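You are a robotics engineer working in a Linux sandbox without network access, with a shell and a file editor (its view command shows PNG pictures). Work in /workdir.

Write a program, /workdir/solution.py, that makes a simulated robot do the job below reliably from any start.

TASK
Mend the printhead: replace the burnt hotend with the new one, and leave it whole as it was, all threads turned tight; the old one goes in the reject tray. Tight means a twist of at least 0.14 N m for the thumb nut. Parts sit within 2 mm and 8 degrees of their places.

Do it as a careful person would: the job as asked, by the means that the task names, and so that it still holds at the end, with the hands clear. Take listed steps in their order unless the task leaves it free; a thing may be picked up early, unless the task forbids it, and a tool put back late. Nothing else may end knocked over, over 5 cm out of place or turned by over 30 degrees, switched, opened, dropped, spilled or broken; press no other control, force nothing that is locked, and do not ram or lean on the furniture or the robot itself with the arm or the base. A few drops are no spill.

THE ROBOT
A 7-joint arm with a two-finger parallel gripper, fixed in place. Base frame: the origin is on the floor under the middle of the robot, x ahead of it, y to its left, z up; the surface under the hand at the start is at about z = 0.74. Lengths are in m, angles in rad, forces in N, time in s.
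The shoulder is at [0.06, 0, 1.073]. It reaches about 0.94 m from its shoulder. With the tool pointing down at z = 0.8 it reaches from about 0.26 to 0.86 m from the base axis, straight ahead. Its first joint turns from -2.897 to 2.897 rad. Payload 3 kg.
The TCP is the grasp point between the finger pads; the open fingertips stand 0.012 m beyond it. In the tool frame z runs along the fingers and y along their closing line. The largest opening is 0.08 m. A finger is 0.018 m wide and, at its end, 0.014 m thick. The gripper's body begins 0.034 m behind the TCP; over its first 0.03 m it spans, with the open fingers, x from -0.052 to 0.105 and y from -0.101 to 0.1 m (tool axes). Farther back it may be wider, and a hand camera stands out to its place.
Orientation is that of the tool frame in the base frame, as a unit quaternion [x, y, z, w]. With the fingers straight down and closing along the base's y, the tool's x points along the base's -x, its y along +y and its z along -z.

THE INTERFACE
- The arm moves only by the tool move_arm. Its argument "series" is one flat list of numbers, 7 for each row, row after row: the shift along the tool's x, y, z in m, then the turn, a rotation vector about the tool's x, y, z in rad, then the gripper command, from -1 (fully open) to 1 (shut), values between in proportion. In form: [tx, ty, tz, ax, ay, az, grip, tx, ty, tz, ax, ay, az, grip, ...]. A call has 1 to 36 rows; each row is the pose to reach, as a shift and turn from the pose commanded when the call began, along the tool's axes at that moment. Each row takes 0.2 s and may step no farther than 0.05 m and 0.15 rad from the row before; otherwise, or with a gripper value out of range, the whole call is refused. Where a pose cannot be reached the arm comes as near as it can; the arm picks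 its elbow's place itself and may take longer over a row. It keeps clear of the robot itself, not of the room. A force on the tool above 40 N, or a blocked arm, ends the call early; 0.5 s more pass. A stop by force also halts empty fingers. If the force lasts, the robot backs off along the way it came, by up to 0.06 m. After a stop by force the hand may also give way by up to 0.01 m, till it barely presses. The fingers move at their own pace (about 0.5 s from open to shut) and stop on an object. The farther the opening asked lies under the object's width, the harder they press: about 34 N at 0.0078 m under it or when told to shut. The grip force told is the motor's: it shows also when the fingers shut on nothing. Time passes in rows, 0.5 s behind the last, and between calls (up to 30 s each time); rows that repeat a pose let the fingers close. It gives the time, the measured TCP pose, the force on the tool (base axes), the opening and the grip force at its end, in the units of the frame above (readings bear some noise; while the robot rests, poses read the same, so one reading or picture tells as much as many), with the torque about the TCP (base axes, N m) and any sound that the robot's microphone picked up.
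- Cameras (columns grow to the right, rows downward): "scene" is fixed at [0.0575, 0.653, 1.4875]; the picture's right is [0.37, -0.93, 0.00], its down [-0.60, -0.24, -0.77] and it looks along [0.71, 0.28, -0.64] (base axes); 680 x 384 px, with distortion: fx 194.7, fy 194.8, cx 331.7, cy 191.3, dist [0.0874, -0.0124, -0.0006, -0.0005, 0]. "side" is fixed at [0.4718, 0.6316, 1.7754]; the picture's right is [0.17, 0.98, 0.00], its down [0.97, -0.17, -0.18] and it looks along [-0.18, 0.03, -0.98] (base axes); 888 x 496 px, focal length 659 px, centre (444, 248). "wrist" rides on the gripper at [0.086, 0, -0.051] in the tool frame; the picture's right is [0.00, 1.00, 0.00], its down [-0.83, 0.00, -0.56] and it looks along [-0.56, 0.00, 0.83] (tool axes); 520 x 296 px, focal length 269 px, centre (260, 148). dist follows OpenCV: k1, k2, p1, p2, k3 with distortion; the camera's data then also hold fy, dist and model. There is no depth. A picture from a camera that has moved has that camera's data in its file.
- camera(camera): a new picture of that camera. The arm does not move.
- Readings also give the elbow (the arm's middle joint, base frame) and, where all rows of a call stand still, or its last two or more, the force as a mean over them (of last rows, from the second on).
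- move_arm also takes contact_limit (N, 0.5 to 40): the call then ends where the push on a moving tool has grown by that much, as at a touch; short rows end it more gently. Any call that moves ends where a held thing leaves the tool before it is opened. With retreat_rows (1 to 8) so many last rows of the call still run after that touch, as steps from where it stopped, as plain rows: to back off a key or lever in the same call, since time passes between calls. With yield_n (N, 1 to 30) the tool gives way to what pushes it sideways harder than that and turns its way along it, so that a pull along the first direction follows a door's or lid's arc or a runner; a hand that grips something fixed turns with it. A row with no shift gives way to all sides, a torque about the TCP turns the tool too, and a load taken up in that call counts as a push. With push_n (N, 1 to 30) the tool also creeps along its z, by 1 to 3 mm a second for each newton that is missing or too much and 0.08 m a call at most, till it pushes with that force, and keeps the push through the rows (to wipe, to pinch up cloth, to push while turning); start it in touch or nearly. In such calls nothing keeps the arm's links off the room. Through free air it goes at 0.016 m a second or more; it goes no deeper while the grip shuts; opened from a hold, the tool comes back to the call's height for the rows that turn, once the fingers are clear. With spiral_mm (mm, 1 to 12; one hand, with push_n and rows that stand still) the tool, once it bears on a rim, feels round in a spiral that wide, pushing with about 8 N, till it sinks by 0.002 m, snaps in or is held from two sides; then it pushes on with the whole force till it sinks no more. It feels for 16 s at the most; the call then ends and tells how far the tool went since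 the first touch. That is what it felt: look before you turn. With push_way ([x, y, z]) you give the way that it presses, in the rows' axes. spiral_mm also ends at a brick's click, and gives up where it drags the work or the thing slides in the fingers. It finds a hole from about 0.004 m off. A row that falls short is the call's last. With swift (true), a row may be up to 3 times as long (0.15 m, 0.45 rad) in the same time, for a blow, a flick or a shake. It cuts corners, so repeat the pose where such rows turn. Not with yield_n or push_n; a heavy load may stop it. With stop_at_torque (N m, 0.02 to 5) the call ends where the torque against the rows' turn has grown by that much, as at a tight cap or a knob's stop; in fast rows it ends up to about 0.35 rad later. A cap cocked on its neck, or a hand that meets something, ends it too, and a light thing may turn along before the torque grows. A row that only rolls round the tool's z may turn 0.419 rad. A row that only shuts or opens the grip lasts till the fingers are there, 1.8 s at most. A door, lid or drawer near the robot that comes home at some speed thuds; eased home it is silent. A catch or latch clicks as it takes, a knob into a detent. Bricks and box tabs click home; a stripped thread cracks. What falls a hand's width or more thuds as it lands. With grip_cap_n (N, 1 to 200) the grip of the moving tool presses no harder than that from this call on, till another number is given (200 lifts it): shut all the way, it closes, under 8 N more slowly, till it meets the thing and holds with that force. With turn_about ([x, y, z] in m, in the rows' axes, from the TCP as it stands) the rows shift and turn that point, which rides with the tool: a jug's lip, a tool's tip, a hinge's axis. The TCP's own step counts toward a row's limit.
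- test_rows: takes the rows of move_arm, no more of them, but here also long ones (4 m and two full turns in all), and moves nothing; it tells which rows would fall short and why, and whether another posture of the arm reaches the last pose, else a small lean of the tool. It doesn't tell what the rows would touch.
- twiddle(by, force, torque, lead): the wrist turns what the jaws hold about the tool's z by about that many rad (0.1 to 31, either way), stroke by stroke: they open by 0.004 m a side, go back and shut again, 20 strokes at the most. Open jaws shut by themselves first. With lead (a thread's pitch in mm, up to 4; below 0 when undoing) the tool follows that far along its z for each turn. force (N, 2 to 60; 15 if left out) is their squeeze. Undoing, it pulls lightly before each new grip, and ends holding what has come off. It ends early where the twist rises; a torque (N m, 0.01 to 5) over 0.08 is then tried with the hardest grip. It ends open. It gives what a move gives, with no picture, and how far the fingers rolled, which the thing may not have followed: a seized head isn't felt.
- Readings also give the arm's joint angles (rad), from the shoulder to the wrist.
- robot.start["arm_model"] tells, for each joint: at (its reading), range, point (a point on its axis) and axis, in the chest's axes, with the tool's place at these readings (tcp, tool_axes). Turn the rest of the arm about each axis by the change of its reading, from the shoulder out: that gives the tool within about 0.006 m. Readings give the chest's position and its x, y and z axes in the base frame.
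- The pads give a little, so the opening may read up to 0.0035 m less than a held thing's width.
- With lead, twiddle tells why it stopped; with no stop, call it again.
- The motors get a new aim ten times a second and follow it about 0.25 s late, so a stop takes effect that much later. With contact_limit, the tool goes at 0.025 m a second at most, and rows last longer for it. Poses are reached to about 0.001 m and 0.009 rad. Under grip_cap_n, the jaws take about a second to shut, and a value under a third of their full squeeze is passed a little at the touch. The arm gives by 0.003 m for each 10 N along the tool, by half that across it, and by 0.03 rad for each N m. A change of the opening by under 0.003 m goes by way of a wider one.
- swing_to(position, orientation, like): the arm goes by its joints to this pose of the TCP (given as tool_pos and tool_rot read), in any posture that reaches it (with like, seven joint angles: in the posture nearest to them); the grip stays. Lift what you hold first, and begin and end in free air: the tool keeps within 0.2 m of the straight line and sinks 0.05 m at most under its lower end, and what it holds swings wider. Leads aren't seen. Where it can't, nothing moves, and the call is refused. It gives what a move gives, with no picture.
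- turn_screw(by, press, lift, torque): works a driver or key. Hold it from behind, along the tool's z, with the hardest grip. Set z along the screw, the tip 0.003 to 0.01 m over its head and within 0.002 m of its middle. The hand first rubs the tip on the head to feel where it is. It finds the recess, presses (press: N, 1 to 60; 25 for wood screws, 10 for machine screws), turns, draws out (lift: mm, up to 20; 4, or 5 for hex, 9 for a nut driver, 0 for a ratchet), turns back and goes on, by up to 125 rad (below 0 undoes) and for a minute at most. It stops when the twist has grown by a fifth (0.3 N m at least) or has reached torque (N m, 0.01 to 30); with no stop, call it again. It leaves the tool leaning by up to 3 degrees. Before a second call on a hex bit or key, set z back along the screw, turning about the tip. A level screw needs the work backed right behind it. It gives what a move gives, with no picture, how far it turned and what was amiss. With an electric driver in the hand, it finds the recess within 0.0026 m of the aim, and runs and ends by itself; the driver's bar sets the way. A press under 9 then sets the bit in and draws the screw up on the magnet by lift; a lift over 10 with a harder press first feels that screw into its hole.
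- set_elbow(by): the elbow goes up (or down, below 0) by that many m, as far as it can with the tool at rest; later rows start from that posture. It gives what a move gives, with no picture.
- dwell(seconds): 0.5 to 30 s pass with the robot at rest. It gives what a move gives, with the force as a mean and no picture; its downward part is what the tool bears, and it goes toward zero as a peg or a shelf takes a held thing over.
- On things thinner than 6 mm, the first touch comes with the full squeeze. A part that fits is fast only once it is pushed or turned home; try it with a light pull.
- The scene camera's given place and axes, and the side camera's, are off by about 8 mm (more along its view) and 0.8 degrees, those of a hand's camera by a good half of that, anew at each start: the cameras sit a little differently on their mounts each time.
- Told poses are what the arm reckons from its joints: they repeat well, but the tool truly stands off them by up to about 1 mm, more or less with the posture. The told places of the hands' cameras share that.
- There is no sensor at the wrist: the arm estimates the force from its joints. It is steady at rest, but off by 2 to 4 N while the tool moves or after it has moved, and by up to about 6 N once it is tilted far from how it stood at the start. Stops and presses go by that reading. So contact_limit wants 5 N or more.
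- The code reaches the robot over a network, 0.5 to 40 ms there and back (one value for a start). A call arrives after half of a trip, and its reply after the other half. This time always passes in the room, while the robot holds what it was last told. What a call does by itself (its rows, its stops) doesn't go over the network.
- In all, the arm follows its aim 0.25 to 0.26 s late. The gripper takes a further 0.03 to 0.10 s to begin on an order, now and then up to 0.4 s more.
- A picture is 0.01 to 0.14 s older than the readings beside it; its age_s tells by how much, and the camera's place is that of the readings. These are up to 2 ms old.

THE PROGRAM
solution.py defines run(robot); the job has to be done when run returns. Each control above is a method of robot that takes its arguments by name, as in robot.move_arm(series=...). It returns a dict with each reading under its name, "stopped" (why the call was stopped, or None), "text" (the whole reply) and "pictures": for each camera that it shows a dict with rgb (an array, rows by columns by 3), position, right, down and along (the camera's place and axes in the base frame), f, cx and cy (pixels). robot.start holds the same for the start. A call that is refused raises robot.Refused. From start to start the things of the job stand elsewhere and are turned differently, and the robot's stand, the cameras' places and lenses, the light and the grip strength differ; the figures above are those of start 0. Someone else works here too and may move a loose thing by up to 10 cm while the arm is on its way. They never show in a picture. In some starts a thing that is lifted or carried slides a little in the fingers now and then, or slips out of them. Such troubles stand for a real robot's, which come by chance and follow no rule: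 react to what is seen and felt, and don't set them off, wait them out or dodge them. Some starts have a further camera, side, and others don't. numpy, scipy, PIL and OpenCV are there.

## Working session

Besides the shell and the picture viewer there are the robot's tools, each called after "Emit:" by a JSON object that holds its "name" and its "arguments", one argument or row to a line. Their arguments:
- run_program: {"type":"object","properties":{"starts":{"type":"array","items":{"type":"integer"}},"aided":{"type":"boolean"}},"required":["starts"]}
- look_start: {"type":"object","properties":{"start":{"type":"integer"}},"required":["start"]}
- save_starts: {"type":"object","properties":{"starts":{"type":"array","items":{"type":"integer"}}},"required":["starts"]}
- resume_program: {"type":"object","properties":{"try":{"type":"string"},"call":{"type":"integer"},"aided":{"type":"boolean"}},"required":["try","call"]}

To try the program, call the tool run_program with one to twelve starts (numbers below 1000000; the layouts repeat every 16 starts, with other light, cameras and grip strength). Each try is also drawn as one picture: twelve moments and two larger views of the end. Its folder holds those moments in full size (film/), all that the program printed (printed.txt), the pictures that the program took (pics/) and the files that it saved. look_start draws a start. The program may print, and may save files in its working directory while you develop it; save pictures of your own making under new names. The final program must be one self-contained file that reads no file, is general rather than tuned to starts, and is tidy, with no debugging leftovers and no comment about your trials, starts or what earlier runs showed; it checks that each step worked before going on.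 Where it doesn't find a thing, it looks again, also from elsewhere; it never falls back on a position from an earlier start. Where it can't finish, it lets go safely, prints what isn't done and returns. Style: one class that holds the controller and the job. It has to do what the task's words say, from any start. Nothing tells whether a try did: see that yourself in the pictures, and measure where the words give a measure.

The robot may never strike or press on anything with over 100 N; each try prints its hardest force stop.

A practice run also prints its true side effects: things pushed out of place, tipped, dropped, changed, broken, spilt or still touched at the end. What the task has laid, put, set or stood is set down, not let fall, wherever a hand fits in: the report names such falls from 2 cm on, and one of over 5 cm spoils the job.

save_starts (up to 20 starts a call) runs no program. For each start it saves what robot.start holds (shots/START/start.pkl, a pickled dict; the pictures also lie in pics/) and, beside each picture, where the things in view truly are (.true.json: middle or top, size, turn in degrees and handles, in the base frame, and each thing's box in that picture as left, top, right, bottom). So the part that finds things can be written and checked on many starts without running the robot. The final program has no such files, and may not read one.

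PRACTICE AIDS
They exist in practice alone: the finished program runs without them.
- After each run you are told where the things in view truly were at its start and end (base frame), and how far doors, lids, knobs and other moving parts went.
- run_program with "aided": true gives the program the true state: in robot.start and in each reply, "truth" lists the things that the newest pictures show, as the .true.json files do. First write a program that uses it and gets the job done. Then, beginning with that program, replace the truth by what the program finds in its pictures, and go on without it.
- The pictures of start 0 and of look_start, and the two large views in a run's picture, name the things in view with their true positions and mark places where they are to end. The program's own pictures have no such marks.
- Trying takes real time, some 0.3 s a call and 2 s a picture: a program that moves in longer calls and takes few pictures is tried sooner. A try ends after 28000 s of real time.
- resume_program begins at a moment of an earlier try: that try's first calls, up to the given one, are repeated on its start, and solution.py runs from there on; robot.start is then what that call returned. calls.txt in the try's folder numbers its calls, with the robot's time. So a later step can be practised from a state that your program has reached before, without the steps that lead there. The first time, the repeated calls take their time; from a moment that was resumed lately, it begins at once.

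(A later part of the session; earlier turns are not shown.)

```bash
cd /workdir; sed -n 1,520p src/c_job.py
```

```text
# ---------------------------------------------------------------- the controller and the job

class PrintheadRepair:
    """Drives the robot through the repair. A step that goes wrong raises RuntimeError."""

    def __init__(self, robot):
        self.robot = robot
        self.reading = robot.start
        self.state = tool_state(self.measured())
        self.jaws = WIDEST
        self.held = None
        self.grasp = None
        self.failed_grasps = []
        self.unreached = []
        self.correction = np.eye(4)
        self.head = None
        self.bench = np.zeros((len(MAP_Y), len(MAP_X)), np.float32)
        self.nuts, self.cowl, self.fan, self.clamp, self.burnt, self.new = make_parts()
        self.parts = [*self.nuts, self.cowl, self.fan, self.clamp, self.burnt, self.new]
        self.tray = Record(name="reject tray", model=TRAY, colour=RED, placed=None)
        self.board = Record(name="hotend rest", model=BOARD, colour=WOOD, placed=None)

    # ---- the job

    def run(self):
        covers = [*self.nuts, self.cowl, self.fan, self.clamp]
        steps = [("survey the bench", self.survey, ())]
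        steps += [(f"take off the {part.name}", self.take_off, (part,)) for part in covers]
        steps += [("put the burnt hotend in the reject tray", self.discard, (self.burnt,))]
        steps += [(f"fit the {part.name}", self.fit, (part,)) for part in [self.new, *covers[::-1]]]
        steps += [("check the reject tray", self.discard, (self.burnt,))]
        while steps and self.attempt(*steps[0]):
            steps.pop(0)
        if steps:
            print("Not done:", "; ".join(name for name, _, _ in steps))
        elif self.held is None:
            print("The printhead is mended.")
        if self.held is not None:
            self.attempt(f"set down the {self.held.name}", self.let_go_safely, ())
        self.attempt("withdraw", self.withdraw, ())

    def attempt(self, name, step, arguments):
        for _ in range(8):
            try:
                step(*arguments)
                return True
            except (RuntimeError, self.robot.Refused) as trouble:
                print(f"Trying to {name}: {trouble}")
                self.sync()
        return False

    def take_off(self, part):
        if self.held is None and not self.is_parked(part):
            self.pick(part, self.plan_grasp(part))
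        if self.held is not None:
            self.set_down(part, self.free_spots(part))
        if not self.is_parked(part):
            raise RuntimeError("it does not lie clear of the head and the tray")

    def discard(self, part):
        if self.held is None:
            self.find_tray()
            if not part.seated and self.lies_in_tray(part):
                return
            self.pick(part, self.plan_grasp(part))
        self.set_down(part, [(0.0, apply(self.tray.placed, (0, 0, 4 * MM)))], self.check_tray)
        if not self.lies_in_tray(part):
            raise RuntimeError("it is not seen in the tray")

    def fit(self, part):
        if not part.seated:
            self.fetch(part)
        if not part.seated:
            self.insert(part)
        if part.model is NUT:
            self.tighten(part)
        else:
            self.press_home(part)

    def let_go_safely(self):
        if self.held is not None:
            self.set_down(self.held, self.free_spots(self.held))

    def withdraw(self):
        if self.held is None:
            self.move(raised(self.tool(), max(0.0, BENCH + 0.22 - self.state[2])))

    # ---- moving

    def measured(self):
        return pose(self.reading["tool_pos"], Rotation.from_quat(self.reading["tool_rot"]).as_rotvec())

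    def tool(self):
        return tool_pose(self.state)

    def sync(self):
        self.state = tool_state(self.measured())

    def send(self, states, **options):
        """Runs the states as rows, and tells whether a touch or a twist ended them."""
        while states:
            chunk, states = states[:36], states[36:]
            steps = [inverse(self.tool()) @ tool_pose(state) for state in chunk]
            if any(angle_between(step, np.eye(4)) > 2.9 for step in steps):
                count = next(k for k, step in enumerate(steps) if angle_between(step, np.eye(4)) > 2.9)
                chunk, states, steps = chunk[:count], chunk[count:] + states, steps[:count]
            series = [float(value) for step in steps for value in (
                *step[:3, 3], *Rotation.from_matrix(step[:3, :3]).as_rotvec(), 1 - 2 * self.jaws / WIDEST)]
            self.reading = self.robot.move_arm(series=series, **options)
            stopped = self.reading["stopped"]
            if stopped and "row's line" in stopped:
                way = unit(chunk[-1][:3] - self.state[:3])
                self.state[:3] += way * (way @ (self.measured()[:3, 3] - self.state[:3]))
            else:
                self.state = tool_state(self.measured()) if stopped else chunk[-1].copy()
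            self.check_hold()
            if "out of reach" in self.reading["text"]:
                self.unreached.append(tool_pose(chunk[-1]))
                raise RuntimeError("a pose is out of reach")
            if stopped and "row's line" not in stopped and "torque grew" not in stopped:
                raise RuntimeError(stopped)
            if stopped:
                return True
        return False

    def check_hold(self):
        if self.held is not None and self.reading["stopped"] and "row's line" not in self.reading["stopped"]:
            self.reading = {**self.robot.dwell(seconds=1.0), "stopped": None}
        if self.held is not None and self.reading["width"] < self.grasp.gripped - 0.006:
            part, self.held = self.held, None
            part.placed = self.measured() @ self.grasp.in_hand
            part.sure = False
            raise RuntimeError(f"the {part.name} slipped out of the fingers")

    def move(self, *targets, step=0.04, **options):
        """Goes through the poses on straight lines, pausing for a row at each."""
        states, last = [], self.state
        for target in map(tool_state, targets):
            change = target - last
            count = int(np.ceil(max(np.linalg.norm(change[:3]) / step,
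                                    (abs(change[3]) + np.linalg.norm(change[4:])) / 0.14, 1e-9)))
            states += [last + change * k / count for k in range(1, count + 1)] + [target]
            last = target
        return self.send(states, **options)

    def feel(self, target, step=1.5 * MM):
        """Moves slowly towards the pose, and tells whether the tool touched something on the way."""
        return self.move(target, step=step, contact_limit=6.0)

    def roll(self, yaw):
        count = max(1, int(np.ceil(abs(yaw - self.state[3]) / 0.41)))
        self.send([np.r_[self.state[:3], value, 0, 0] for value in np.linspace(self.state[3], yaw, count + 1)[1:]])

    def aim(self, target, tolerance=0.3 * MM):
        """Comes down on the pose again, with the error taken out, until the arm reads close to it."""
        for _ in range(4):
            if distance(self.measured(), target) < tolerance and angle_between(self.measured(), target) < 0.006:
                break
            self.sync()
            self.move(backed(target, 4 * MM), target, step=2 * MM)
        self.state = tool_state(target)

    def open(self, width):
        self.held = None
        self.jaws = min(width, WIDEST)
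        self.send([self.state.copy()], grip_cap_n=200)

    def shut(self, force):
        self.jaws = 0.0
        self.send([self.state.copy()], grip_cap_n=force)
        return self.reading["width"]

    def travel(self, target):
        """Goes to the pose, rising first as far as it takes to pass over everything on the way."""
        self.sync()
        ground = self.ground()
        points = np.r_[HAND, finger_points(0.0, self.reading["width"])]
        if self.held is not None:
            points = np.r_[points, apply(self.grasp.in_hand, self.held.model.points[::3])]
        ways = [self.tool(), target]
        if max(map(stretch_of, path_through(ways))) > max(LONGEST, *map(stretch_of, ways)) + 1 * MM:
            ways[1:1] = map(drawn_in, ways)
        path, heights = path_through(ways), np.maximum(ground.wide, 0.025)
        needed = np.array([tool[2, 3] + 0.008 - gap(ground, heights, tool, points) for tool in path])
        if (needed > [tool[2, 3] for tool in path]).any():
            level = max(needed.max(), min(way[2, 3] for way in ways))
            ways = [ways[0], *[raised(way, max(0.0, level - way[2, 3])) for way in ways], target]
        self.move(*ways[1:], step=0.04 if self.held is None else 0.025)

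    # ---- what is where

    def things(self, without=None):
        listed = [(thing.model, thing.placed) for thing in (*self.parts, self.tray, self.board)
                  if thing.placed is not None and thing is not without and thing is not self.held
                  and getattr(thing, "sure", True)]
        return [(NEST, self.head), *listed]

    def ground(self, without=None):
        return add_things(self.bench, self.head, self.things(without))

    def assembly(self, parts=None):
        parts = [part for part in self.parts if part.seated] if parts is None else parts
        return build(NEST.solids + [moved(solid, part.seat) for part in parts for solid in part.model.solids], 2.0)

    def place_head(self, head):
        self.head = head
        for part in self.parts:
            if part.seated:
                part.placed = head @ part.seat

    def oddness(self, centre, radius=0.45):
        """Rates places for a search round the centre: the leaflet is out, and other things' places are unlikely."""
        def rate(point):
            height = self.bench[map_cells(apply(inverse(self.head), point))]
            return np.inf if height > 0.04 or np.linalg.norm((point - centre)[:2]) > radius else 7 * height
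        return rate

    def picture(self):
        picture = self.robot.camera(camera="wrist")["pictures"]["wrist"]
        tool, half = self.measured(), self.reading["width"] / 2
        fingers = [(FINGER, tool @ flip @ pose((0, half, 0))) for flip in (np.eye(4), HALF_TURN)]
        return make_view(picture, self.correction, fingers)

    def look(self, target, reach, yaw, pitch=0.0, unlike=None, without=None):
        """A picture of the point from that far, from the free side nearest to the yaw."""
        ground, things = self.ground(), self.things(without)
        points = np.r_[HAND, finger_points(0.0, WIDEST)]
        outward = unit((target - SHOULDER) * [1, 1, 0])
        options = []
        for change, lean, extra in product(np.arange(-12, 12) * 15 * DEG, (0, 12, 24, 36), (0, 0.05, 0.15, 0.3)):
            tool = pose(turn=np.cross(outward, (0, 0, 1)) * lean * DEG) @ tool_pose([0, 0, 0, yaw + change, 0, pitch])
            tool = shifted(tool, target - apply(tool, CAMERA + SIGHT * (reach + extra)))
            eye = apply(tool, CAMERA)
            cost = abs(change) + lean / 15 + extra * 20
            if unlike is not None:
                cost += 9 * max(0.0, unit(eye - target) @ unit(unlike.pose[:3, 3] - target) - 0.8)
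            options.append((cost, tool, eye))
        around = target + grid(*[(-0.012, 0.012)] * 2, [0.004])
        best = (np.inf, None)
        for cost, tool, eye in sorted(options, key=lambda option: option[0]):
            if cost < best[0] and reachable(tool, 0.705) and gap(ground, ground.wide, tool, points) > 0.012:
                cost += 3 * count_near(tool, self.unreached, 0.1)
                if without is not None:
                    cost += 3 * np.mean(np.any([hidden(*thing, around, eye) for thing in things], axis=0))
                best = min(best, (cost, tool), key=lambda option: option[0])
        if best[1] is None:
            raise RuntimeError("there is no room for a look")
        if self.held is None and self.jaws < 0.03:
            self.open(0.03)
        self.travel(best[1])
        return self.picture()

    def facing(self):
        """The yaw at which the camera looks at the head from its front."""
        return heading(self.head) + np.pi / 2

    def overviews(self):
        for x, y, reach, pitch in ((-0.13, -0.08, 0.40, 0.25), (0.13, -0.08, 0.40, 0.25),
                                   (0.14, 0.03, 0.36, 0.0), (-0.14, 0.03, 0.36, 0.0)):
            yield self.look(apply(self.head, (x, y, 0)), reach, self.facing(), pitch)

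    def survey(self):
        for part in self.parts:
            part.seated = part.sure = part is not self.new
        first = self.find_head()
        views = [first, *self.overviews()]
        middle = apply(self.head, (0, 0, 0.045))
        close = [self.look(middle, 0.18, self.facing() + turn) for turn in (0.0, -1.3, 1.3, 2.6)]
        self.calibrate([first, *close])
        self.touch_head()
        self.calibrate([first, *close])
        views = [corrected(view, self.correction) for view in views + close[:1]]
        floor = self.head[2, 3]
        for thing, rests in ((self.tray, rests_of(TRAY, turns(2, 18, np.pi), [floor], 1)),
                             (self.new, rests_of(NEW_HOTEND, [np.eye(4)], [floor + 2 * MM])),
                             (self.board, rests_of(BOARD, [np.eye(4)], [floor], 60))):
            found = [recognise(view, thing, rests, self.things(thing), self.oddness(middle, 0.4))
                     for view in views[1:5]]
            merit, placed = max(found, key=lambda result: result[0])
            thing.placed = placed if merit > 0.75 else None
        known = self.things() + ([] if self.new.placed is None else [(NEW_HOTEND, self.new.placed)])
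        self.bench = chart_bench(views, self.head, known)
        self.locate(self.new)

    def find_head(self):
        """Looks where the fixed camera sees the cowl's colour, and then all along the bench."""
        scene = make_view(self.robot.camera(camera="scene")["pictures"]["scene"], np.eye(4))
        _, _, sizes, pixels = cv2.connectedComponentsWithStats((scene.labels == TEAL).astype(np.uint8))
        hints = [at_height(scene, pixels[k], BENCH + 0.05) - SHOULDER for k in np.argsort(-sizes[1:, 4]) + 1]
        bearings = [np.arctan2(y, x) for x, y, _ in hints if 0.35 < np.hypot(x, y) < 0.9 and x > 0][:2]
        whole = Record(model=self.assembly(), colour=TEAL)
        for bearing in bearings + [value * DEG for value in (60, 30, 0, -30, -60)]:
            start = bearing_of(self.tool())
            sweep = np.linspace(start, bearing, int(abs(bearing - start) / 0.6) + 2)[1:]
            self.move(*[tool_pose([SHOULDER[0] + 0.55 * np.cos(a), 0.55 * np.sin(a), BENCH + 0.3, a, 0, 0])
                        for a in sweep])
            view = self.picture()
            merit, placed = recognise(view, whole, rests_of(whole.model, [np.eye(4)], [BENCH], 36))
            if merit > 1.15:
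                ways = [placed, placed @ HALF_TURN @ pose((0, 1.5 * MM, 0))]
                placed, _ = best_fit(view, whole.model, ways, (5, 5, 5, 0.1, 0.1, 4), play=3)
                self.place_head(pose((*placed[:2, 3], BENCH), (0, 0, heading(placed))))
                return view
        raise RuntimeError("the printhead is not in sight")

    def calibrate(self, views):
        """Fits the camera's place on the hand, and the head's place on the bench, to views from several sides."""
        model = self.assembly()
        views = [corrected(view, self.correction) for view in views]
        starts = [raised(self.head, height) for height in (-0.009, 0.0, 0.009)]
        seen = [best_fit(view, model, starts, (3, 3, 4, 0.5, 0.5, 2), play=24)[0] for view in views]
        corners = grid((-0.05, 0.05), (-0.05, 0.05), (0, 0.07))

        def scene(step):
            head = nudged(self.head, (*step[6:8], 0, 0, 0, step[8]))
            return [(corrected(view, nudged(self.correction, step[:6])), model, head, ()) for view in views]

        def misses(step):
            errors = [project(moved_view, apply(head, corners)) - project(view, apply(placed, corners))
                      for (moved_view, _, head, _), view, placed in zip(scene(step), views, seen)]
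            return np.r_[np.ravel(errors), step / (5, 5, 8, 0.5, 0.5, 0.5, 10, 10, 5)]

        rough = least_squares(misses, np.zeros(9), loss="soft_l1").x
        fine, support = adjust(lambda step: scene(rough + step), (2, 2, 2, 0.3, 0.3, 0.3, 2, 2, 1), (3, 2, 1.5))
        if support < 0.5:
            raise RuntimeError("the views of the printhead do not agree")
        head = scene(rough + fine)[0][2]
        self.correction = nudged(self.correction, (rough + fine)[:6])
        self.place_head(head)

    def touch_top(self, part, clearance):
        """Presses lightly on the part with the shut fingers; returns how much higher it is than expected."""
        top = part.model.corners[:, 2].max()
        tool = self.choose(usual_grasps(part), part, in_head=True).tool.copy()
        tool[2, 3] = part.placed[2, 3] + top + TIP
        self.travel(raised(tool, clearance + 0.01))
        self.open(0.0)
        self.move(raised(tool, clearance))
        touched = self.feel(raised(tool, -clearance))
        excess = self.measured()[2, 3] - tool[2, 3] if touched else -np.inf
        self.move(raised(self.tool(), clearance + 0.005), step=0.01)
        return excess

    def touch_head(self):
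        excess = self.touch_top(self.cowl, 0.015)
        if not np.isfinite(excess):
            raise RuntimeError("the cowl was not felt")
        self.place_head(raised(self.head, excess))

    def check_tray(self, view):
        others = self.things(self.tray)
        placed, _ = best_fit(view, TRAY, [self.tray.placed], (2, 2, 0.3, 0.1, 0.1, 2), others, 3)
        inside = silhouettes(view, [(TRAY, placed)]) & ~silhouettes(view, [*others, *view.fingers], 3)
        if inside.sum() < 500 or np.mean(view.labels[inside] == RED) < 0.88:
            self.find_tray()
            raise RuntimeError("the tray has been moved")

    def find_tray(self):
        rests = rests_of(TRAY, turns(2, 18, np.pi), [self.head[2, 3]], 1)
        for view in self.views_for(self.tray, (0.3, 0.4)):
            merit, placed = recognise(view, self.tray, rests, self.things(self.tray), self.oddness(self.head[:3, 3]))
            if merit > 1.0:
                self.tray.placed = placed
                return
        raise RuntimeError("the reject tray is not in sight")

    def lies_in_tray(self, part):
        if not self.confirm(part, self.look(part.placed[:3, 3], 0.2, self.state[3], without=part)):
            self.locate(part)
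        x, y, z = apply(inverse(self.tray.placed) @ part.placed, part.model.middle)
        return abs(x) < 0.05 and abs(y) < 0.033 and z < 0.021

    def views_for(self, thing, reaches):
        """Pictures of where the thing was last, and then of the whole bench."""
        if thing.placed is not None:
            target = apply(thing.placed, thing.model.middle)
            target[2] = min(target[2], self.head[2, 3] + 0.03)
            for reach in reaches:
                yield self.look(target, reach, self.facing(), without=thing)
        yield from self.overviews()
        for x, y in ((-0.3, 0.0), (-0.25, -0.2), (0.0, -0.25), (0.25, -0.2), (0.3, 0.0)):
            yield self.look(apply(self.head, (x, y, 0)), 0.4, self.facing())

    def is_parked(self, part):
        if not part.sure:
            self.locate(part)
        return distance(part.placed, self.head) > 0.09 and (
            self.tray.placed is None or distance(part.placed, self.tray.placed) > 0.06)

    def locate(self, part):
        """Searches for the part, and measures its pose from two sides."""
        part.sure = False
        before = self.head if part.placed is None else part.placed
        others, floor = self.things(part), self.head[2, 3]
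        for count, view in enumerate(self.views_for(part, (0.2, 0.34))):
            if count == 0 and part.placed is not None:
                cells = map_cells(apply(inverse(self.head), before[:3, 3]) + grid(*[(-0.03, 0, 0.03)] * 2, [0]))
                floors = np.arange(0, self.ground(part).wide[cells].max().clip(0, 0.06) + 0.005, 0.015) + floor
                near = np.r_[before[:2, 3], min(before[2, 3], floors[-1])]
                rests = rests_of(part.model, part.lies, floors)
                placed = recognise_near(view, part, rests, others, self.oddness(near, 0.16), near)
            else:
                rests = rests_of(part.model, part.lies, [floor])
                _, placed = recognise(view, part, rests, others, self.oddness(before[:3, 3]))
            if placed is not None:
                placed = self.measure(part, placed, others)
                if placed is not None:
                    twins = [placed @ twin for twin in part.twins]
                    part.placed = min(twins, key=lambda twin: angle_between(twin, before) - 9 * twin[2, 2])
                    part.sure = True
                    return
        raise RuntimeError(f"the {part.name} is not in sight")

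    def measure(self, part, placed, others):
        """The part's pose from two close views, which also tell the places of the tray and the rest beside it."""
        model, views, sightings = part.model, [], []
        middle = apply(placed, model.middle)
        rests = rests_of(model, part.lies, [apply(placed, model.corners)[:, 2].min()])
        for _ in range(2):
            views.append(self.look(middle, 0.16, self.state[3], unlike=views[0] if views else None, without=part))
            sightings.append(recognise_near(views[-1], part, rests, others, self.oddness(middle, 0.06), middle))
            if sightings[-1] is None:
                return None
        middle = crossing(views, [apply(seen, model.middle) for seen in sightings])
        starts = [shifted(seen @ lie, middle - apply(seen @ lie, model.middle))
                  for seen, lie in product(sightings, part.lies)]
        fits = [refine(views, model, start, (3, 3, 3, 10, 10, 10), others, (6, 4, 3, 2, 1.5)) for start in starts]
        poses, supports = zip(*fits)
        merits = supports - np.mean([blotchiness(view, model, poses) for view in views], axis=0)
        placed, support = fits[np.argmax(merits)]
        if support < 0.45:
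            return None
        for thing in (self.tray, self.board):
            if thing.placed is not None and distance(thing.placed, placed) < 0.12:
                seen, support = refine(views, thing.model, thing.placed, (2, 2, 0.1, 0.02, 0.02, 1), [(model, placed)])
                thing.placed = seen if support > 0.3 else thing.placed
        return placed

    def confirm(self, part, view):
        """Whether the view shows the part about where it should be; if so, its pose is brought up to date."""
        others = self.things(part)
        placed, support = best_fit(view, part.model, [part.placed], (2, 2, 0.2, 0.5, 0.5, 3), others)
        part.sure = support > 0.62 or (support > 0.45 and agreement(view, part, placed, others) > 0.25)
        if part.sure:
            part.placed = steadied(view, part.model, placed, part.placed, np.array([0, 0, 1.0]))
        return part.sure

    def inspect(self, part):
        """Measures how the part sits in the fingers, and returns the picture."""
        view, tool = self.picture(), self.measured()
        pads, before = tool @ pose((0, 0, 9 * MM)), tool @ self.grasp.in_hand
        doubt = (1.5, 0.3, 1.5, 5 if part.rolls else 0.3, 4, 0.3) if self.grasp.usual else (2, 2, 2, 5, 5, 5)
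        placed, support = refine([view], part.model, before, doubt, axes=pads)
        if support < 0.65:
            slides = [nudged(pads, (x, 0, z, 0, turn, 0)) @ inverse(pads) @ before
                      for x, z, turn in product((-4, 0, 4), (0, 4), (-24, -12, 0, 12, 24))]
            slid_to, better = max((refine([view], part.model, start, doubt, axes=pads) for start in slides),
                                  key=lambda fit: fit[1])
            if better > support + 0.1:
                placed, support = slid_to, better
        if support > 0.4:
            self.grasp.in_hand = inverse(tool) @ steadied(view, part.model, placed, before)
        view.fingers.append((part.model, tool @ self.grasp.in_hand))
        return view

    # ---- picking up and setting down

    def choose(self, options, part, in_head=False, surcharge=lambda option: 0.0):
        """Of options that come in order of cost, the best whose tool pose is in reach and has room."""
        ground = self.ground(part)
        best = (np.inf, None)
        for option in options:
            tool, cost = option.tool, option.cost
            if cost >= best[0]:
                break
            if lean_of(tool) > 56 * DEG or not reachable(tool, LONGEST + 0.01 * in_head):
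                continue
            way = [backed(tool, length) for length in (0, 0.015, 0.04, 0.08)]
            room = min(gap(ground, ground.wide, stage, HAND) for stage in way)
            if not in_head:
                fingers = finger_points(option.width, option.opening)
                if room < 1.5 * MM or any(gap(ground, ground.tight, stage, fingers) < 0.7 * MM for stage in way):
                    continue
                cost += (gap(ground, ground.snug, tool, fingers) < 2 * MM) + (gap(ground, ground.wide, tool, fingers) < 0) / 2
            cost += 100 * max(0.0, 0.01 - room) + 80 * max(0.0, stretch_of(tool) - 0.7) + 0.05 * abs(wrist_roll(tool))
            cost += 1.5 * count_near(tool, self.failed_grasps, 0.006) + 3 * count_near(tool, self.unreached, 0.1)
            if cost < best[0]:
                best = min(best, (cost + surcharge(option), option), key=lambda choice: choice[0])
        return best[1]

    def plan_grasp(self, part):
        """A grip that suits the head if there is one, or else one that lets the part be set down better."""
        if part.seated:
            return self.choose(usual_grasps(part), part, in_head=True)
        seat = self.head @ part.seat
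        usual = [grasp for grasp in usual_grasps(part) if lean_of(grasp.tool) < 14 * DEG and any(
            reachable(seat @ spin @ inverse(grasp.in_hand), LONGEST + 0.005) for spin in part.spins)]
        grasp = self.choose(usual, part)
        if grasp is None or sum(distance(grasp.tool, failed) < 0.006 for failed in self.failed_grasps) > 1:
            grasp = self.choose(other_grasps(part), part,
                                surcharge=lambda other: stance_costs(part, other).min() / 2) or grasp
        if grasp is None:
            raise RuntimeError(f"the fingers have no room at the {part.name}")
        return grasp

    def fetch(self, part):
        """Gets the part into a grip that suits the head, setting it down upright in between if need be."""
        for _ in range(5):
            if self.held is None:
                if not part.sure:
                    self.locate(part)
                seat = self.head @ part.seat
                if np.linalg.norm((part.placed - seat)[:2, 3]) < 1.5 * MM and part.placed[2, 2] > 0.995 and (
                        part.placed[2, 3] - seat[2, 3] < part.short + 1.5 * MM):
                    part.seated, part.placed = True, seat
                    return
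                self.pick(part, self.plan_grasp(part))
            if self.grasp.usual:
```

```bash
cd /workdir; sed -n 520,770p src/c_job.py; cat dev/t11.py; cat dev/rec.py
```

```text
            if self.grasp.usual:
                return
            self.set_down(part, self.free_spots(part))
        raise RuntimeError(f"the {part.name} does not come to lie upright")

    def pick(self, part, grasp):
        if part.seated and part.model is NUT:
            self.unscrew(part, grasp)
        else:
            self.take_hold(part, grasp)
        if self.move(raised(self.tool(), part.entry + 4 * MM), step=3 * MM, contact_limit=20.0):
            raise RuntimeError(f"the {part.name} is caught")
        part.seated = False
        self.inspect(part)

    def take_hold(self, part, grasp):
        self.travel(backed(grasp.tool, 0.03 if part.seated else 0.08))
        self.open(grasp.opening)
        if not part.seated:
            before = part.placed
            if not self.confirm(part, self.picture()):
                raise RuntimeError(f"the {part.name} is not where it was")
            if part.model is NUT:
                part.placed = shifted(before, part.placed[:3, 3] - before[:3, 3])
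            grasp.tool = part.placed @ inverse(before) @ grasp.tool
            self.move(backed(grasp.tool, 0.03))
        self.failed_grasps.append(grasp.tool)
        self.sync()
        if self.feel(backed(grasp.tool, 6 * MM), 2.5 * MM):
            self.back_out(part, "the fingers met something on the way in")
        self.aim(backed(grasp.tool, 6 * MM), 0.5 * MM)
        if self.feel(grasp.tool) and distance(self.measured(), grasp.tool) > 1.5 * MM:
            self.back_out(part, "the fingers met something on the way in")
        grasp.gripped = self.shut(part.squeeze)
        if abs(grasp.gripped + 1 * MM - grasp.width) > (3 * MM if grasp.usual else 0.2 * grasp.width + 3 * MM):
            self.open(grasp.opening)
            self.back_out(part, f"the fingers missed the {part.name}")
        self.failed_grasps.pop()
        error = apply(inverse(grasp.tool), self.measured()[:3, 3])
        grasp.in_hand = shifted(grasp.in_hand, -error * [1, 0, 1])
        self.held, self.grasp = part, grasp

    def back_out(self, part, reason):
        part.sure = part.seated
        self.move(backed(self.tool(), 0.04), step=0.01)
        raise RuntimeError(reason)

    def free_spots(self, part):
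        """Places on the bare bench with room for the part, each with its cost."""
        ground = self.ground(part)
        room = cv2.distanceTransform((ground.exact < 0.5 * MM).astype(np.uint8), cv2.DIST_L2, 5) * MM
        spots = grid(np.arange(-0.27, 0.28, 0.015), np.arange(-0.28, 0.0, 0.015), [0.0])
        radius = np.linalg.norm((part.model.corners - part.model.middle)[:, :2], axis=1).max()
        spare = room[map_cells(spots)] - max(radius + 0.012, 0.035)
        places = apply(self.head, spots)
        costs = 8 * np.hypot(1.3 * spots[:, 0], spots[:, 1]) + 50 * np.maximum(0.0, 0.015 - spare)
        if part is not self.new and self.new.sure and not self.new.seated:
            costs += 30 * np.maximum(0.0, radius + 0.08 - np.linalg.norm(places - self.new.placed[:3, 3], axis=1))
        return [(costs[k], places[k]) for k in np.argsort(costs) if spare[k] > 0][:120]

    def plan_placing(self, part, spots):
        """Where to set the part down; one that does not come upright yet needs room for the next grip."""
        grasp, ground, options = self.grasp, self.ground(part), []
        costs = stance_costs(part, grasp)
        for k, turn in product(np.argsort(costs)[:3], np.arange(12) * 30 * DEG):
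            tool = tool_pose([0, 0, 0, self.facing() + turn, *TILTS[k]])
            placed = max((tool @ grasp.in_hand @ twin for twin in part.twins), key=lambda twin: twin[2, 2])
            foot = np.r_[apply(placed, part.model.middle)[:2], apply(placed, part.model.corners)[:, 2].min()]
            twist = min(angle_between(placed @ spin, self.head) for spin in part.spins)
            ahead = max(0.0, tool[:3, 2] @ self.head[:3, 1] - 0.5)
            options += [Record(tool=shifted(tool, spot - foot), width=grasp.width, opening=opening_for(grasp.width),
                               cost=costs[k] + cost + 0.2 * twist + 4 * ahead, spot=spot, up=placed[:3, 2])
                        for cost, spot in spots]

        def hindrance(option):
            yaw = np.arctan2(-option.up[1], -option.up[0])
            grips = [tool_pose([*option.spot + slip * option.up * [1, 1, 0] + (0, 0, 0.014), yaw + turn, 0, -20 * DEG])
                     for slip, turn in product((-0.02, 0.03), (-0.25, 0.25))]
            return 0 if option.up[2] > 0.9 else sum(
                not reachable(grip) or gap(ground, ground.wide, grip, HAND) < 2 * MM for grip in grips)

        option = self.choose(sorted(options, key=lambda option: option.cost), part, surcharge=hindrance)
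        if option is None:
            raise RuntimeError(f"there is no room to set down the {part.name}")
        return option.tool

    def set_down(self, part, spots, check=None):
        tool = self.plan_placing(part, spots)
        placed = tool @ self.grasp.in_hand
        self.travel(raised(tool, 0.034))
        view = self.inspect(part)
        if check is not None:
            check(view)
        lowest = [apply(matrix, part.model.corners)[:, 2].min() for matrix in (placed, tool @ self.grasp.in_hand)]
        tool = raised(tool, lowest[0] - lowest[1])
        touched = self.feel(raised(tool, 8 * MM), 2.5 * MM)
        if touched and check is None:
            cv2.circle(self.bench, tuple(map(int, map_cells(apply(inverse(self.head), placed[:3, 3]))[::-1])),
                       25, 0.028, -1)
        if touched:
            self.move(raised(tool, 0.04), step=0.01)
            raise RuntimeError(f"something is in the way under the {part.name}")
        self.feel(raised(tool, -6 * MM))
        self.release(part)
        part.sure = self.grasp.usual and self.confirm(part, self.picture())

    def release(self, part):
        part.placed = self.measured() @ self.grasp.in_hand
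        self.move(raised(self.tool(), 0.2 * MM))
        self.open(opening_for(self.grasp.width))
        self.move(backed(self.tool(), 0.025), step=0.008)

    # ---- building up

    def insert(self, part):
        """Lowers the part onto its guides, and tries a little to each side while it does not go on."""
        seats = [self.head @ part.seat @ spin for spin in part.spins]
        options = [Record(tool=seat @ inverse(self.grasp.in_hand), seat=seat, cost=0.0) for seat in seats]
        seat = self.choose(options, part, in_head=True).seat
        hover = part.entry + 3 * MM
        self.travel(raised(seat @ inverse(self.grasp.in_hand), hover + 4 * MM))
        for x, y in ((0, 0), (0, 0.7), (0, -0.7), (0.7, 0), (-0.7, 0), (0, 1.4), (0, -1.4), (1.3, 0), (-1.3, 0)):
            view = self.inspect(part)
            head, _ = refine([view], self.assembly(), self.head, (0.4, 0.4, 0.01, 0.01, 0.01, 0.1), reaches=(3, 2, 1.5))
            tool = head @ pose((x * MM, y * MM, 0)) @ inverse(self.head) @ seat @ inverse(self.grasp.in_hand)
            self.aim(raised(tool, hover))
            self.feel(raised(tool, part.short - (0 if part.shallower else 2 * MM)))
            if self.measured()[2, 3] - tool[2, 3] < part.short + 2.8 * MM:
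                self.release(part)
                part.seated, part.placed = True, self.head @ part.seat
                return
            self.move(raised(self.tool(), hover + tool[2, 3] - self.measured()[2, 3]), step=3 * MM)
        self.grasp.usual = False
        raise RuntimeError(f"the {part.name} does not go into its place")

    def press_home(self, part):
        excess = self.touch_top(part, 6 * MM)
        seat = part.placed
        seen = self.confirm(part, self.look(apply(seat, part.model.middle), 0.15, self.facing()))
        if not -2 * MM < excess < 1 * MM or not seen or distance(part.placed, seat) > 1.5 * MM:
            part.seated = part.sure = False
            raise RuntimeError(f"the {part.name} does not sit in its place")
        part.placed = seat

    # ---- the thumb nuts

    def stroke_range(self, tool):
        """The longest range of yaws through which the hand can turn about this pose."""
        ground = self.ground()
        yaws = bearing_of(tool) - np.linspace(WRIST_ROLL[1] - 0.15, WRIST_ROLL[0] + 0.15, 41)
        free = [gap(ground, ground.wide, tool_pose([*tool[:3, 3], yaw, 0, 0]), HAND) > 2 * MM for yaw in yaws]
        runs, _ = ndimage.label(free)
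        if not runs.any():
            raise RuntimeError("the hand has no room to turn")
        longest = yaws[runs == np.bincount(runs[runs > 0]).argmax()]
        return longest[0], longest[-1]

    def straddle(self, nut, rise, yaw):
        """Puts the open fingers round the nut, which stands so much above its seat."""
        tool = tool_pose([*(self.head @ nut.seat @ nut.grip)[:3, 3] + (0, 0, rise), yaw, 0, 0])
        self.travel(raised(tool, 0.025))
        self.open(opening_for(nut.width) + 2 * MM)
        self.sync()
        if self.feel(raised(tool, 2 * MM), 2.5 * MM):
            self.back_out(nut, "the fingers met something on the way in")
        self.aim(tool, 0.4 * MM)

    def stroke(self, nut, yaw, force):
        """Grips the nut and turns it to the yaw; returns by how much that raises it."""
        if abs(self.shut(force) + 1 * MM - nut.width) > 3 * MM:
            self.open(opening_for(nut.width))
            nut.seated = False
            self.back_out(nut, f"the {nut.name} is not between the fingers")
        rise = (yaw - self.state[3]) * THREAD_PITCH / (2 * np.pi)
        self.roll(yaw)
        return rise

    def wind_back(self, nut, yaw, rise):
        self.open(opening_for(nut.width) + 2 * MM)
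        self.move(raised(self.tool(), rise))
        self.roll(yaw)

    def nut_rise(self, nut):
        """How far the nut is seen above its seat."""
        seat = self.head @ nut.seat
        view = self.look(apply(seat, (0, 0, 0.02)), 0.13, self.facing(), without=nut)
        covers = [(part.model, part.placed) for part in self.parts if part.seated]
        head, _ = refine([view], NEST, self.head, (0.4, 0.4, 0.01, 0.01, 0.01, 0.1), covers, (3, 2, 1.5))
        fits = [refine([view], NUT, raised(head @ nut.seat, rise * MM), (0.2, 0.2, 2, 0.1, 0.1, 0.1),
                       self.things(nut), (3, 2, 1.5)) for rise in range(0, 11, 2)]
        placed, support = max(fits, key=lambda fit: fit[1])
        if support < 0.4:
            nut.seated = nut.sure = False
            raise RuntimeError(f"the {nut.name} is not seen on its stud")
        nut.placed = raised(seat, placed[2, 3] - seat[2, 3])
        return placed[2, 3] - seat[2, 3]

    def unscrew(self, nut, grasp):
        """Turns the nut stroke by stroke until a light pull finds it free, and keeps hold of it."""
        rise = max(0.0, self.nut_rise(nut))
        first, last = self.stroke_range(grasp.tool)
        self.straddle(nut, rise, first)
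        for count in range(int(70 / (last - first)) + 1):
            gain = self.stroke(nut, last, 200 if count == 0 else nut.squeeze)
            gain = min(gain, max(0.0, THREAD_LENGTH - rise))
            rise += gain
            if rise >= THREAD_LENGTH - 0.01 * MM:
                tool = self.tool()
                if not self.feel(raised(tool, 5 * MM)):
                    grasp.gripped = self.reading["width"]
                    grasp.in_hand = shifted(grasp.in_hand, (0, 0, -gain))
                    self.held, self.grasp = nut, grasp
                    return
                self.move(tool, step=2 * MM)
            self.wind_back(nut, first, gain)
        self.back_out(nut, f"the {nut.name} does not come off")

    def resists(self, nut):
        """Whether the nut stops a short, slow turn made with the hardest grip."""
        self.shut(200)
        stopped = self.send([self.state - (0, 0, 0, 0.05 * k, 0, 0) for k in range(1, 6)], stop_at_torque=TIGHT)
        self.open(opening_for(nut.width) + 2 * MM)
        return stopped

    def tighten(self, nut):
        """Runs the nut down with a light grip until it twice resists the full twist, and sees that it is down."""
        first, last = self.stroke_range(self.head @ nut.seat @ nut.grip)
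        rise = max(0.0, self.nut_rise(nut))
        self.straddle(nut, rise, last)
        for _ in range(int(75 / (last - first)) + 1):
            gain = max(self.stroke(nut, first, 16), -rise)
            rise += gain
            self.wind_back(nut, last, gain)
            if rise < 0.1 * MM and self.resists(nut) and self.resists(nut):
                self.move(raised(self.tool(), 0.025), step=0.008)
                if self.nut_rise(nut) < 1.2 * MM:
                    return
                break
        self.pick(nut, self.plan_grasp(nut))
        raise RuntimeError(f"the {nut.name} did not run down its thread")


def run(robot):
    PrintheadRepair(robot).run()
"""offline regrasp sequences"""
import sys,time
from dev.lg import *
run,step,idx,n=sys.argv[1],sys.argv[2],int(sys.argv[3]),int(sys.argv[4])
rng=np.random.default_rng(0)
def settle(J,part,T,name):
    tilt=np.degrees(np.arccos(np.clip(T[2,2],-1,1)))
    if 'nut' in name: new=0 if tilt<18 else 180 if tilt>125 else 89
    elif name=='fan': new=0 if tilt<78 else 90 if tilt<102 else 180
    elif name=='clamp': new=0 if tilt<42 else 90 if tilt<132 else 180
    else: new=0 if tilt<78 else 90 if tilt<98 else 180
    ax=unit(np.cross([0,0,1],T[:3,2])); c=apply(T,part.model.middle)
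    U=pose(c,ax*(new-tilt)*DEG)@pose(-c)@T
    return raised(U,J.head[2,3]-apply(U,part.model.corners)[:,2].min()),tilt
for k in range(n):
    J=job_at(run,step); part=J.parts[idx]; J.held=None; part.sure=False; part.seated=False
    lie=part.lies[1+k%(len(part.lies)-1)]; G=J.ground(part)
    while True:
        T=J.head@pose((rng.uniform(-.13,.13),rng.uniform(-.16,.03),0),(0,0,rng.uniform(0,6.3)))@lie; T=raised(T,J.head[2,3]-apply(T,part.model.corners)[:,2].min())
        if G.tight[map_cells(apply(G.back@T,part.model.points))].max()==0: break
    part.placed,part.sure=T,True; out=[str((apply(G.back,T[:3,3])[:2]*1000).round())+' tilt %.0f'%np.degrees(np.arccos(T[2,2]))]; t0=time.time()
    for _ in range(6):
        try:
            J.held=None; g=J.plan_grasp(part)
            if g.usual: out.append('OK'); break
            J.held,J.grasp=part,g; tool=J.plan_placing(part,J.free_spots(part))
        except RuntimeError as e: out.append(str(e)); break
        part.placed,tilt=settle(J,part,tool@g.in_hand,part.name)
        out.append('[w%.0f c%.1f %.0f>%.0f: %.0f]'%(g.width*1e3,g.cost,np.degrees(tool_state(g.tool)[5]),np.degrees(tool_state(tool)[5]),tilt))
    print(part.name,*out,'%.0fs'%(time.time()-t0),flush=True)


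# ======== development recorder (not part of the final program) ========
import pickle as _pickle, traceback as _tb, time as _time, zlib as _zlib
_out=[None]
def _p(*a):
    if _out[0] is None: _out[0]=open('trace.txt','w')
    print(*a,file=_out[0],flush=True)
def _f(v):
    if isinstance(v,np.ndarray) and v.shape==(4,4):
        H=_job[0].head if _job[0] is not None and _job[0].head is not None else np.eye(4); L=inverse(H)@v
        if L[2,2]<-0.6: return 'tool(%s yaw %.1f lean %.1f)'%((L[:3,3]*1000).round(1).tolist(),np.degrees(heading(L@DOWN)),np.degrees(lean_of(L)))
        return 'pose(%s zxy %s)'%((L[:3,3]*1000).round(1).tolist(),Rotation.from_matrix(L[:3,:3]).as_euler('ZXY',degrees=True).round(1).tolist())
    if isinstance(v,Record):
        if hasattr(v,'name'): return v.name
        if hasattr(v,'tool'): return 'G(%s w%.1f c%.2f %s)'%(_f(v.tool),getattr(v,'width',0)*1000,v.cost,getattr(v,'usual',''))
        return '.'
    if isinstance(v,(float,np.floating)): return '%.4g'%v
    if isinstance(v,tuple): return '('+', '.join(map(_f,v))+')'
    if isinstance(v,np.ndarray) and v.size<10: return str(v.round(4).tolist())
    if isinstance(v,(list,np.ndarray)): return '[%d]'%len(v)
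    return str(v)[:40]
_job=[None]; _depth=[0]; _n=[0,0]
def _wrap(fn,name,pre,args=True):
    def w(*a,**k):
        s=', '.join(_f(x) for x in a if x is not _job[0]) if args else ''
        if pre: _p('  '*_depth[0]+f'> {name}({s}) call {_n[0]}')
        if name in('locate','pick','set_down'): _states[f"{_drop['step']} /{name} @{_n[0]}"]=(_n[0],_pickle.dumps((_drop['step'],_snap(_job[0])))); _pickle.dump(_states,open('states.pkl','wb'))
        _depth[0]+=1
        try: r=fn(*a,**k)
        except Exception as e:
            if getattr(e,'_told',0)==0: _p('  '*(_depth[0]-1)+f'! {name}: {e}')
            e._told=1; raise
        finally: _depth[0]-=1
        if not pre or r is not None:
            extra=''
            if name in('feel','aim'):
                e=inverse(_job[0].head)[:3,:3]@(_job[0].measured()-a[1])[:3,3]*1000
                extra=f' err {e.round(2).tolist()} {np.degrees(angle_between(_job[0].measured(),a[1])):.2f} F {_job[0].reading["contact_force"]}'
            if name=='inspect':
                L=_job[0].grasp.in_hand; extra=f' in_hand {(L[:3,3]*1000).round(2).tolist()} {(Rotation.from_matrix(L[:3,:3]@DOWN[:3,:3]).as_euler("xyz",degrees=True)).round(1).tolist()}'
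            _p('  '*_depth[0]+f'{name}({s if not pre else ""}) = {_f(r)}{extra}'+(f' pic {_n[1]-1}' if name in('look','inspect','confirm') else ''))
        return r
    return w
def _trace():
    for n in 'survey take_off discard fit fetch pick take_hold set_down insert press_home unscrew tighten locate measure touch_top calibrate find_tray nut_rise find_head withdraw is_parked check_tray'.split():
        if hasattr(PrintheadRepair,n): setattr(PrintheadRepair,n,_wrap(getattr(PrintheadRepair,n),n,True))
    for n in 'feel aim shut look plan_grasp plan_placing confirm inspect stroke_range lies_in_tray resists'.split():
        if hasattr(PrintheadRepair,n): setattr(PrintheadRepair,n,_wrap(getattr(PrintheadRepair,n),n,False))
    g=globals(); r0=g['refine']; g['agreement']=_wrap(g['agreement'],'agreement',False,False); rec=g['recognise']; bf=g['best_fit']; rt=_wrap(r0,'refine',False,False)
    def quiet(fn):
        def w(*a,**k):
            old=g['refine'],g['best_fit']; g['refine'],g['best_fit']=r0,bf
            try: return fn(*a,**k)
            finally: g['refine'],g['best_fit']=old
        return w
    for m in ('inspect','nut_rise'): setattr(PrintheadRepair,m,quiet(getattr(PrintheadRepair,m)))
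    g['recognise']=_wrap(quiet(rec),'recognise',False); g['recognise_near']=_wrap(quiet(g['recognise_near']),'recognise_near',False,False); g['best_fit']=_wrap(quiet(bf),'best_fit',False,False); g['refine']=rt
class _Rec:
    def __init__(s,r): s._r=r; s.Refused=r.Refused; s.start=r.start; s.log=[]
    def __getattr__(s,n):
        def f(**k):
            if _job[0].reading.get('time',0)-s.start.get('time',0)>_LIMIT: raise KeyError('dev time limit')
            if n=='move_arm' and _drop['arm']:
                _drop['arm']=False; R=np.reshape(k['series'],(-1,7)); c=int(_drop['rng'].integers(1,max(2,len(R)-2))); R=np.r_[R,R[-1:],R[-1:],R[-1:],R[-1:]][:c+5].copy()
                R[c:c+2,6]=1-2*min(0.08,_job[0].reading['width']+0.012)/0.08; _p('INJECTED DROP',_job[0].held.name,'row',c,'of',len(k['series'])//7); print('(injected drop of',_job[0].held.name,')')
                o=s._r.move_arm(series=R.ravel().tolist(),grip_cap_n=200); _n[0]+=1
                return {**o,'stopped':'the held thing left the tool'}
            try: o=getattr(s._r,n)(**k)
            except s.Refused as e: _p('REFUSED',n,e); raise
            s.log.append((n,k,{a:b for a,b in o.items() if a!='pictures'})); _n[0]+=1; _n[1]+=n=='camera'
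            known=('time','tool_pos','tool_rot','contact_force','moment','width','gripper_force','joint','elbow','chest','stops so','mean force')
            x=[l for l in o['text'].split('\n') if l and not l.startswith(known) and "row's line" not in l]
            if x and n!='camera': _p('  '*_depth[0]+f'# {n} call {_n[0]} t {o.get("time")} w {o.get("width")} {x}')
            return o
        return f
_RESUME=None
_DROP=None
_LIMIT=1500
_drop=dict(arm=False,done=set(),step='',rng=None)
def _drops():
    t0=PrintheadRepair.travel
    def travel(j,target):
        d=_drop
        if d['rng'] is None: d['rng']=np.random.default_rng(int(abs(j.robot.start['pictures']['wrist']['rgb'].sum()) if 'wrist' in j.robot.start.get('pictures',{}) else 1)+_DROP.get('seed',0))
        if j.held is not None and d['step'] not in d['done'] and any(w in d['step'] for w in _DROP['steps']):
            d['done'].add(d['step']); d['arm']=d['rng'].random()<_DROP['p']
        try: return t0(j,target)
        finally: d['arm']=False
    PrintheadRepair.travel=travel
_states={}
def _snap(j):
    return dict(head=j.head,correction=j.correction,bench=_zlib.compress((j.bench*500).round().astype(np.uint8).tobytes()),jaws=j.jaws,
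        parts=[(p.placed,p.seated,p.sure) for p in j.parts],tray=j.tray.placed,board=j.board.placed,
        held=None if j.held is None else [p is j.held for p in j.parts].index(True),grasp=j.grasp,failed=j.failed_grasps)
def _load(j,s):
    j.head,j.correction,j.jaws,j.grasp,j.failed_grasps=s['head'],s['correction'],s['jaws'],s['grasp'],s['failed']
    j.bench=np.frombuffer(_zlib.decompress(s['bench']),np.uint8).reshape(j.bench.shape).astype(np.float32)/500
    for p,v in zip(j.parts,s['parts']): p.placed,p.seated,p.sure=v
    j.tray.placed,j.board.placed=s['tray'],s['board']; j.held=None if s['held'] is None else j.parts[s['held']]
def _hook():
    a0=PrintheadRepair.attempt; skip=[_RESUME]
    def attempt(j,name,step,arguments):
        if skip[0] is not None:
            import base64
            n,s=_pickle.loads(base64.b64decode(skip[0]))
            if n!=name: return True
            _load(j,s); skip[0]=None
        _states[name+f' @{_n[0]}']=(_n[0],_pickle.dumps((name,_snap(j)))); _pickle.dump(_states,open('states.pkl','wb'))
        _drop['step']=name; _p(f'==== {name} call {_n[0]} t {j.reading.get("time")}')
        return a0(j,name,step,arguments)
    PrintheadRepair.attempt=attempt
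def run(robot):
    _trace(); _hook(); _DROP and _drops(); r=_Rec(robot); _job[0]=PrintheadRepair(r)
    try: _job[0].run()
    except Exception: print(_tb.format_exc()); _p(_tb.format_exc())
    finally:
        _p('end time',_job[0].reading.get('time'),'head',_job[0].head[:3,3] if _job[0].head is not None else None,'corr',(_job[0].correction[:3,3]*1000).round(1))
        if not getattr(robot,'replay',False): _pickle.dump(r.log,open('log.pkl','wb'))
```

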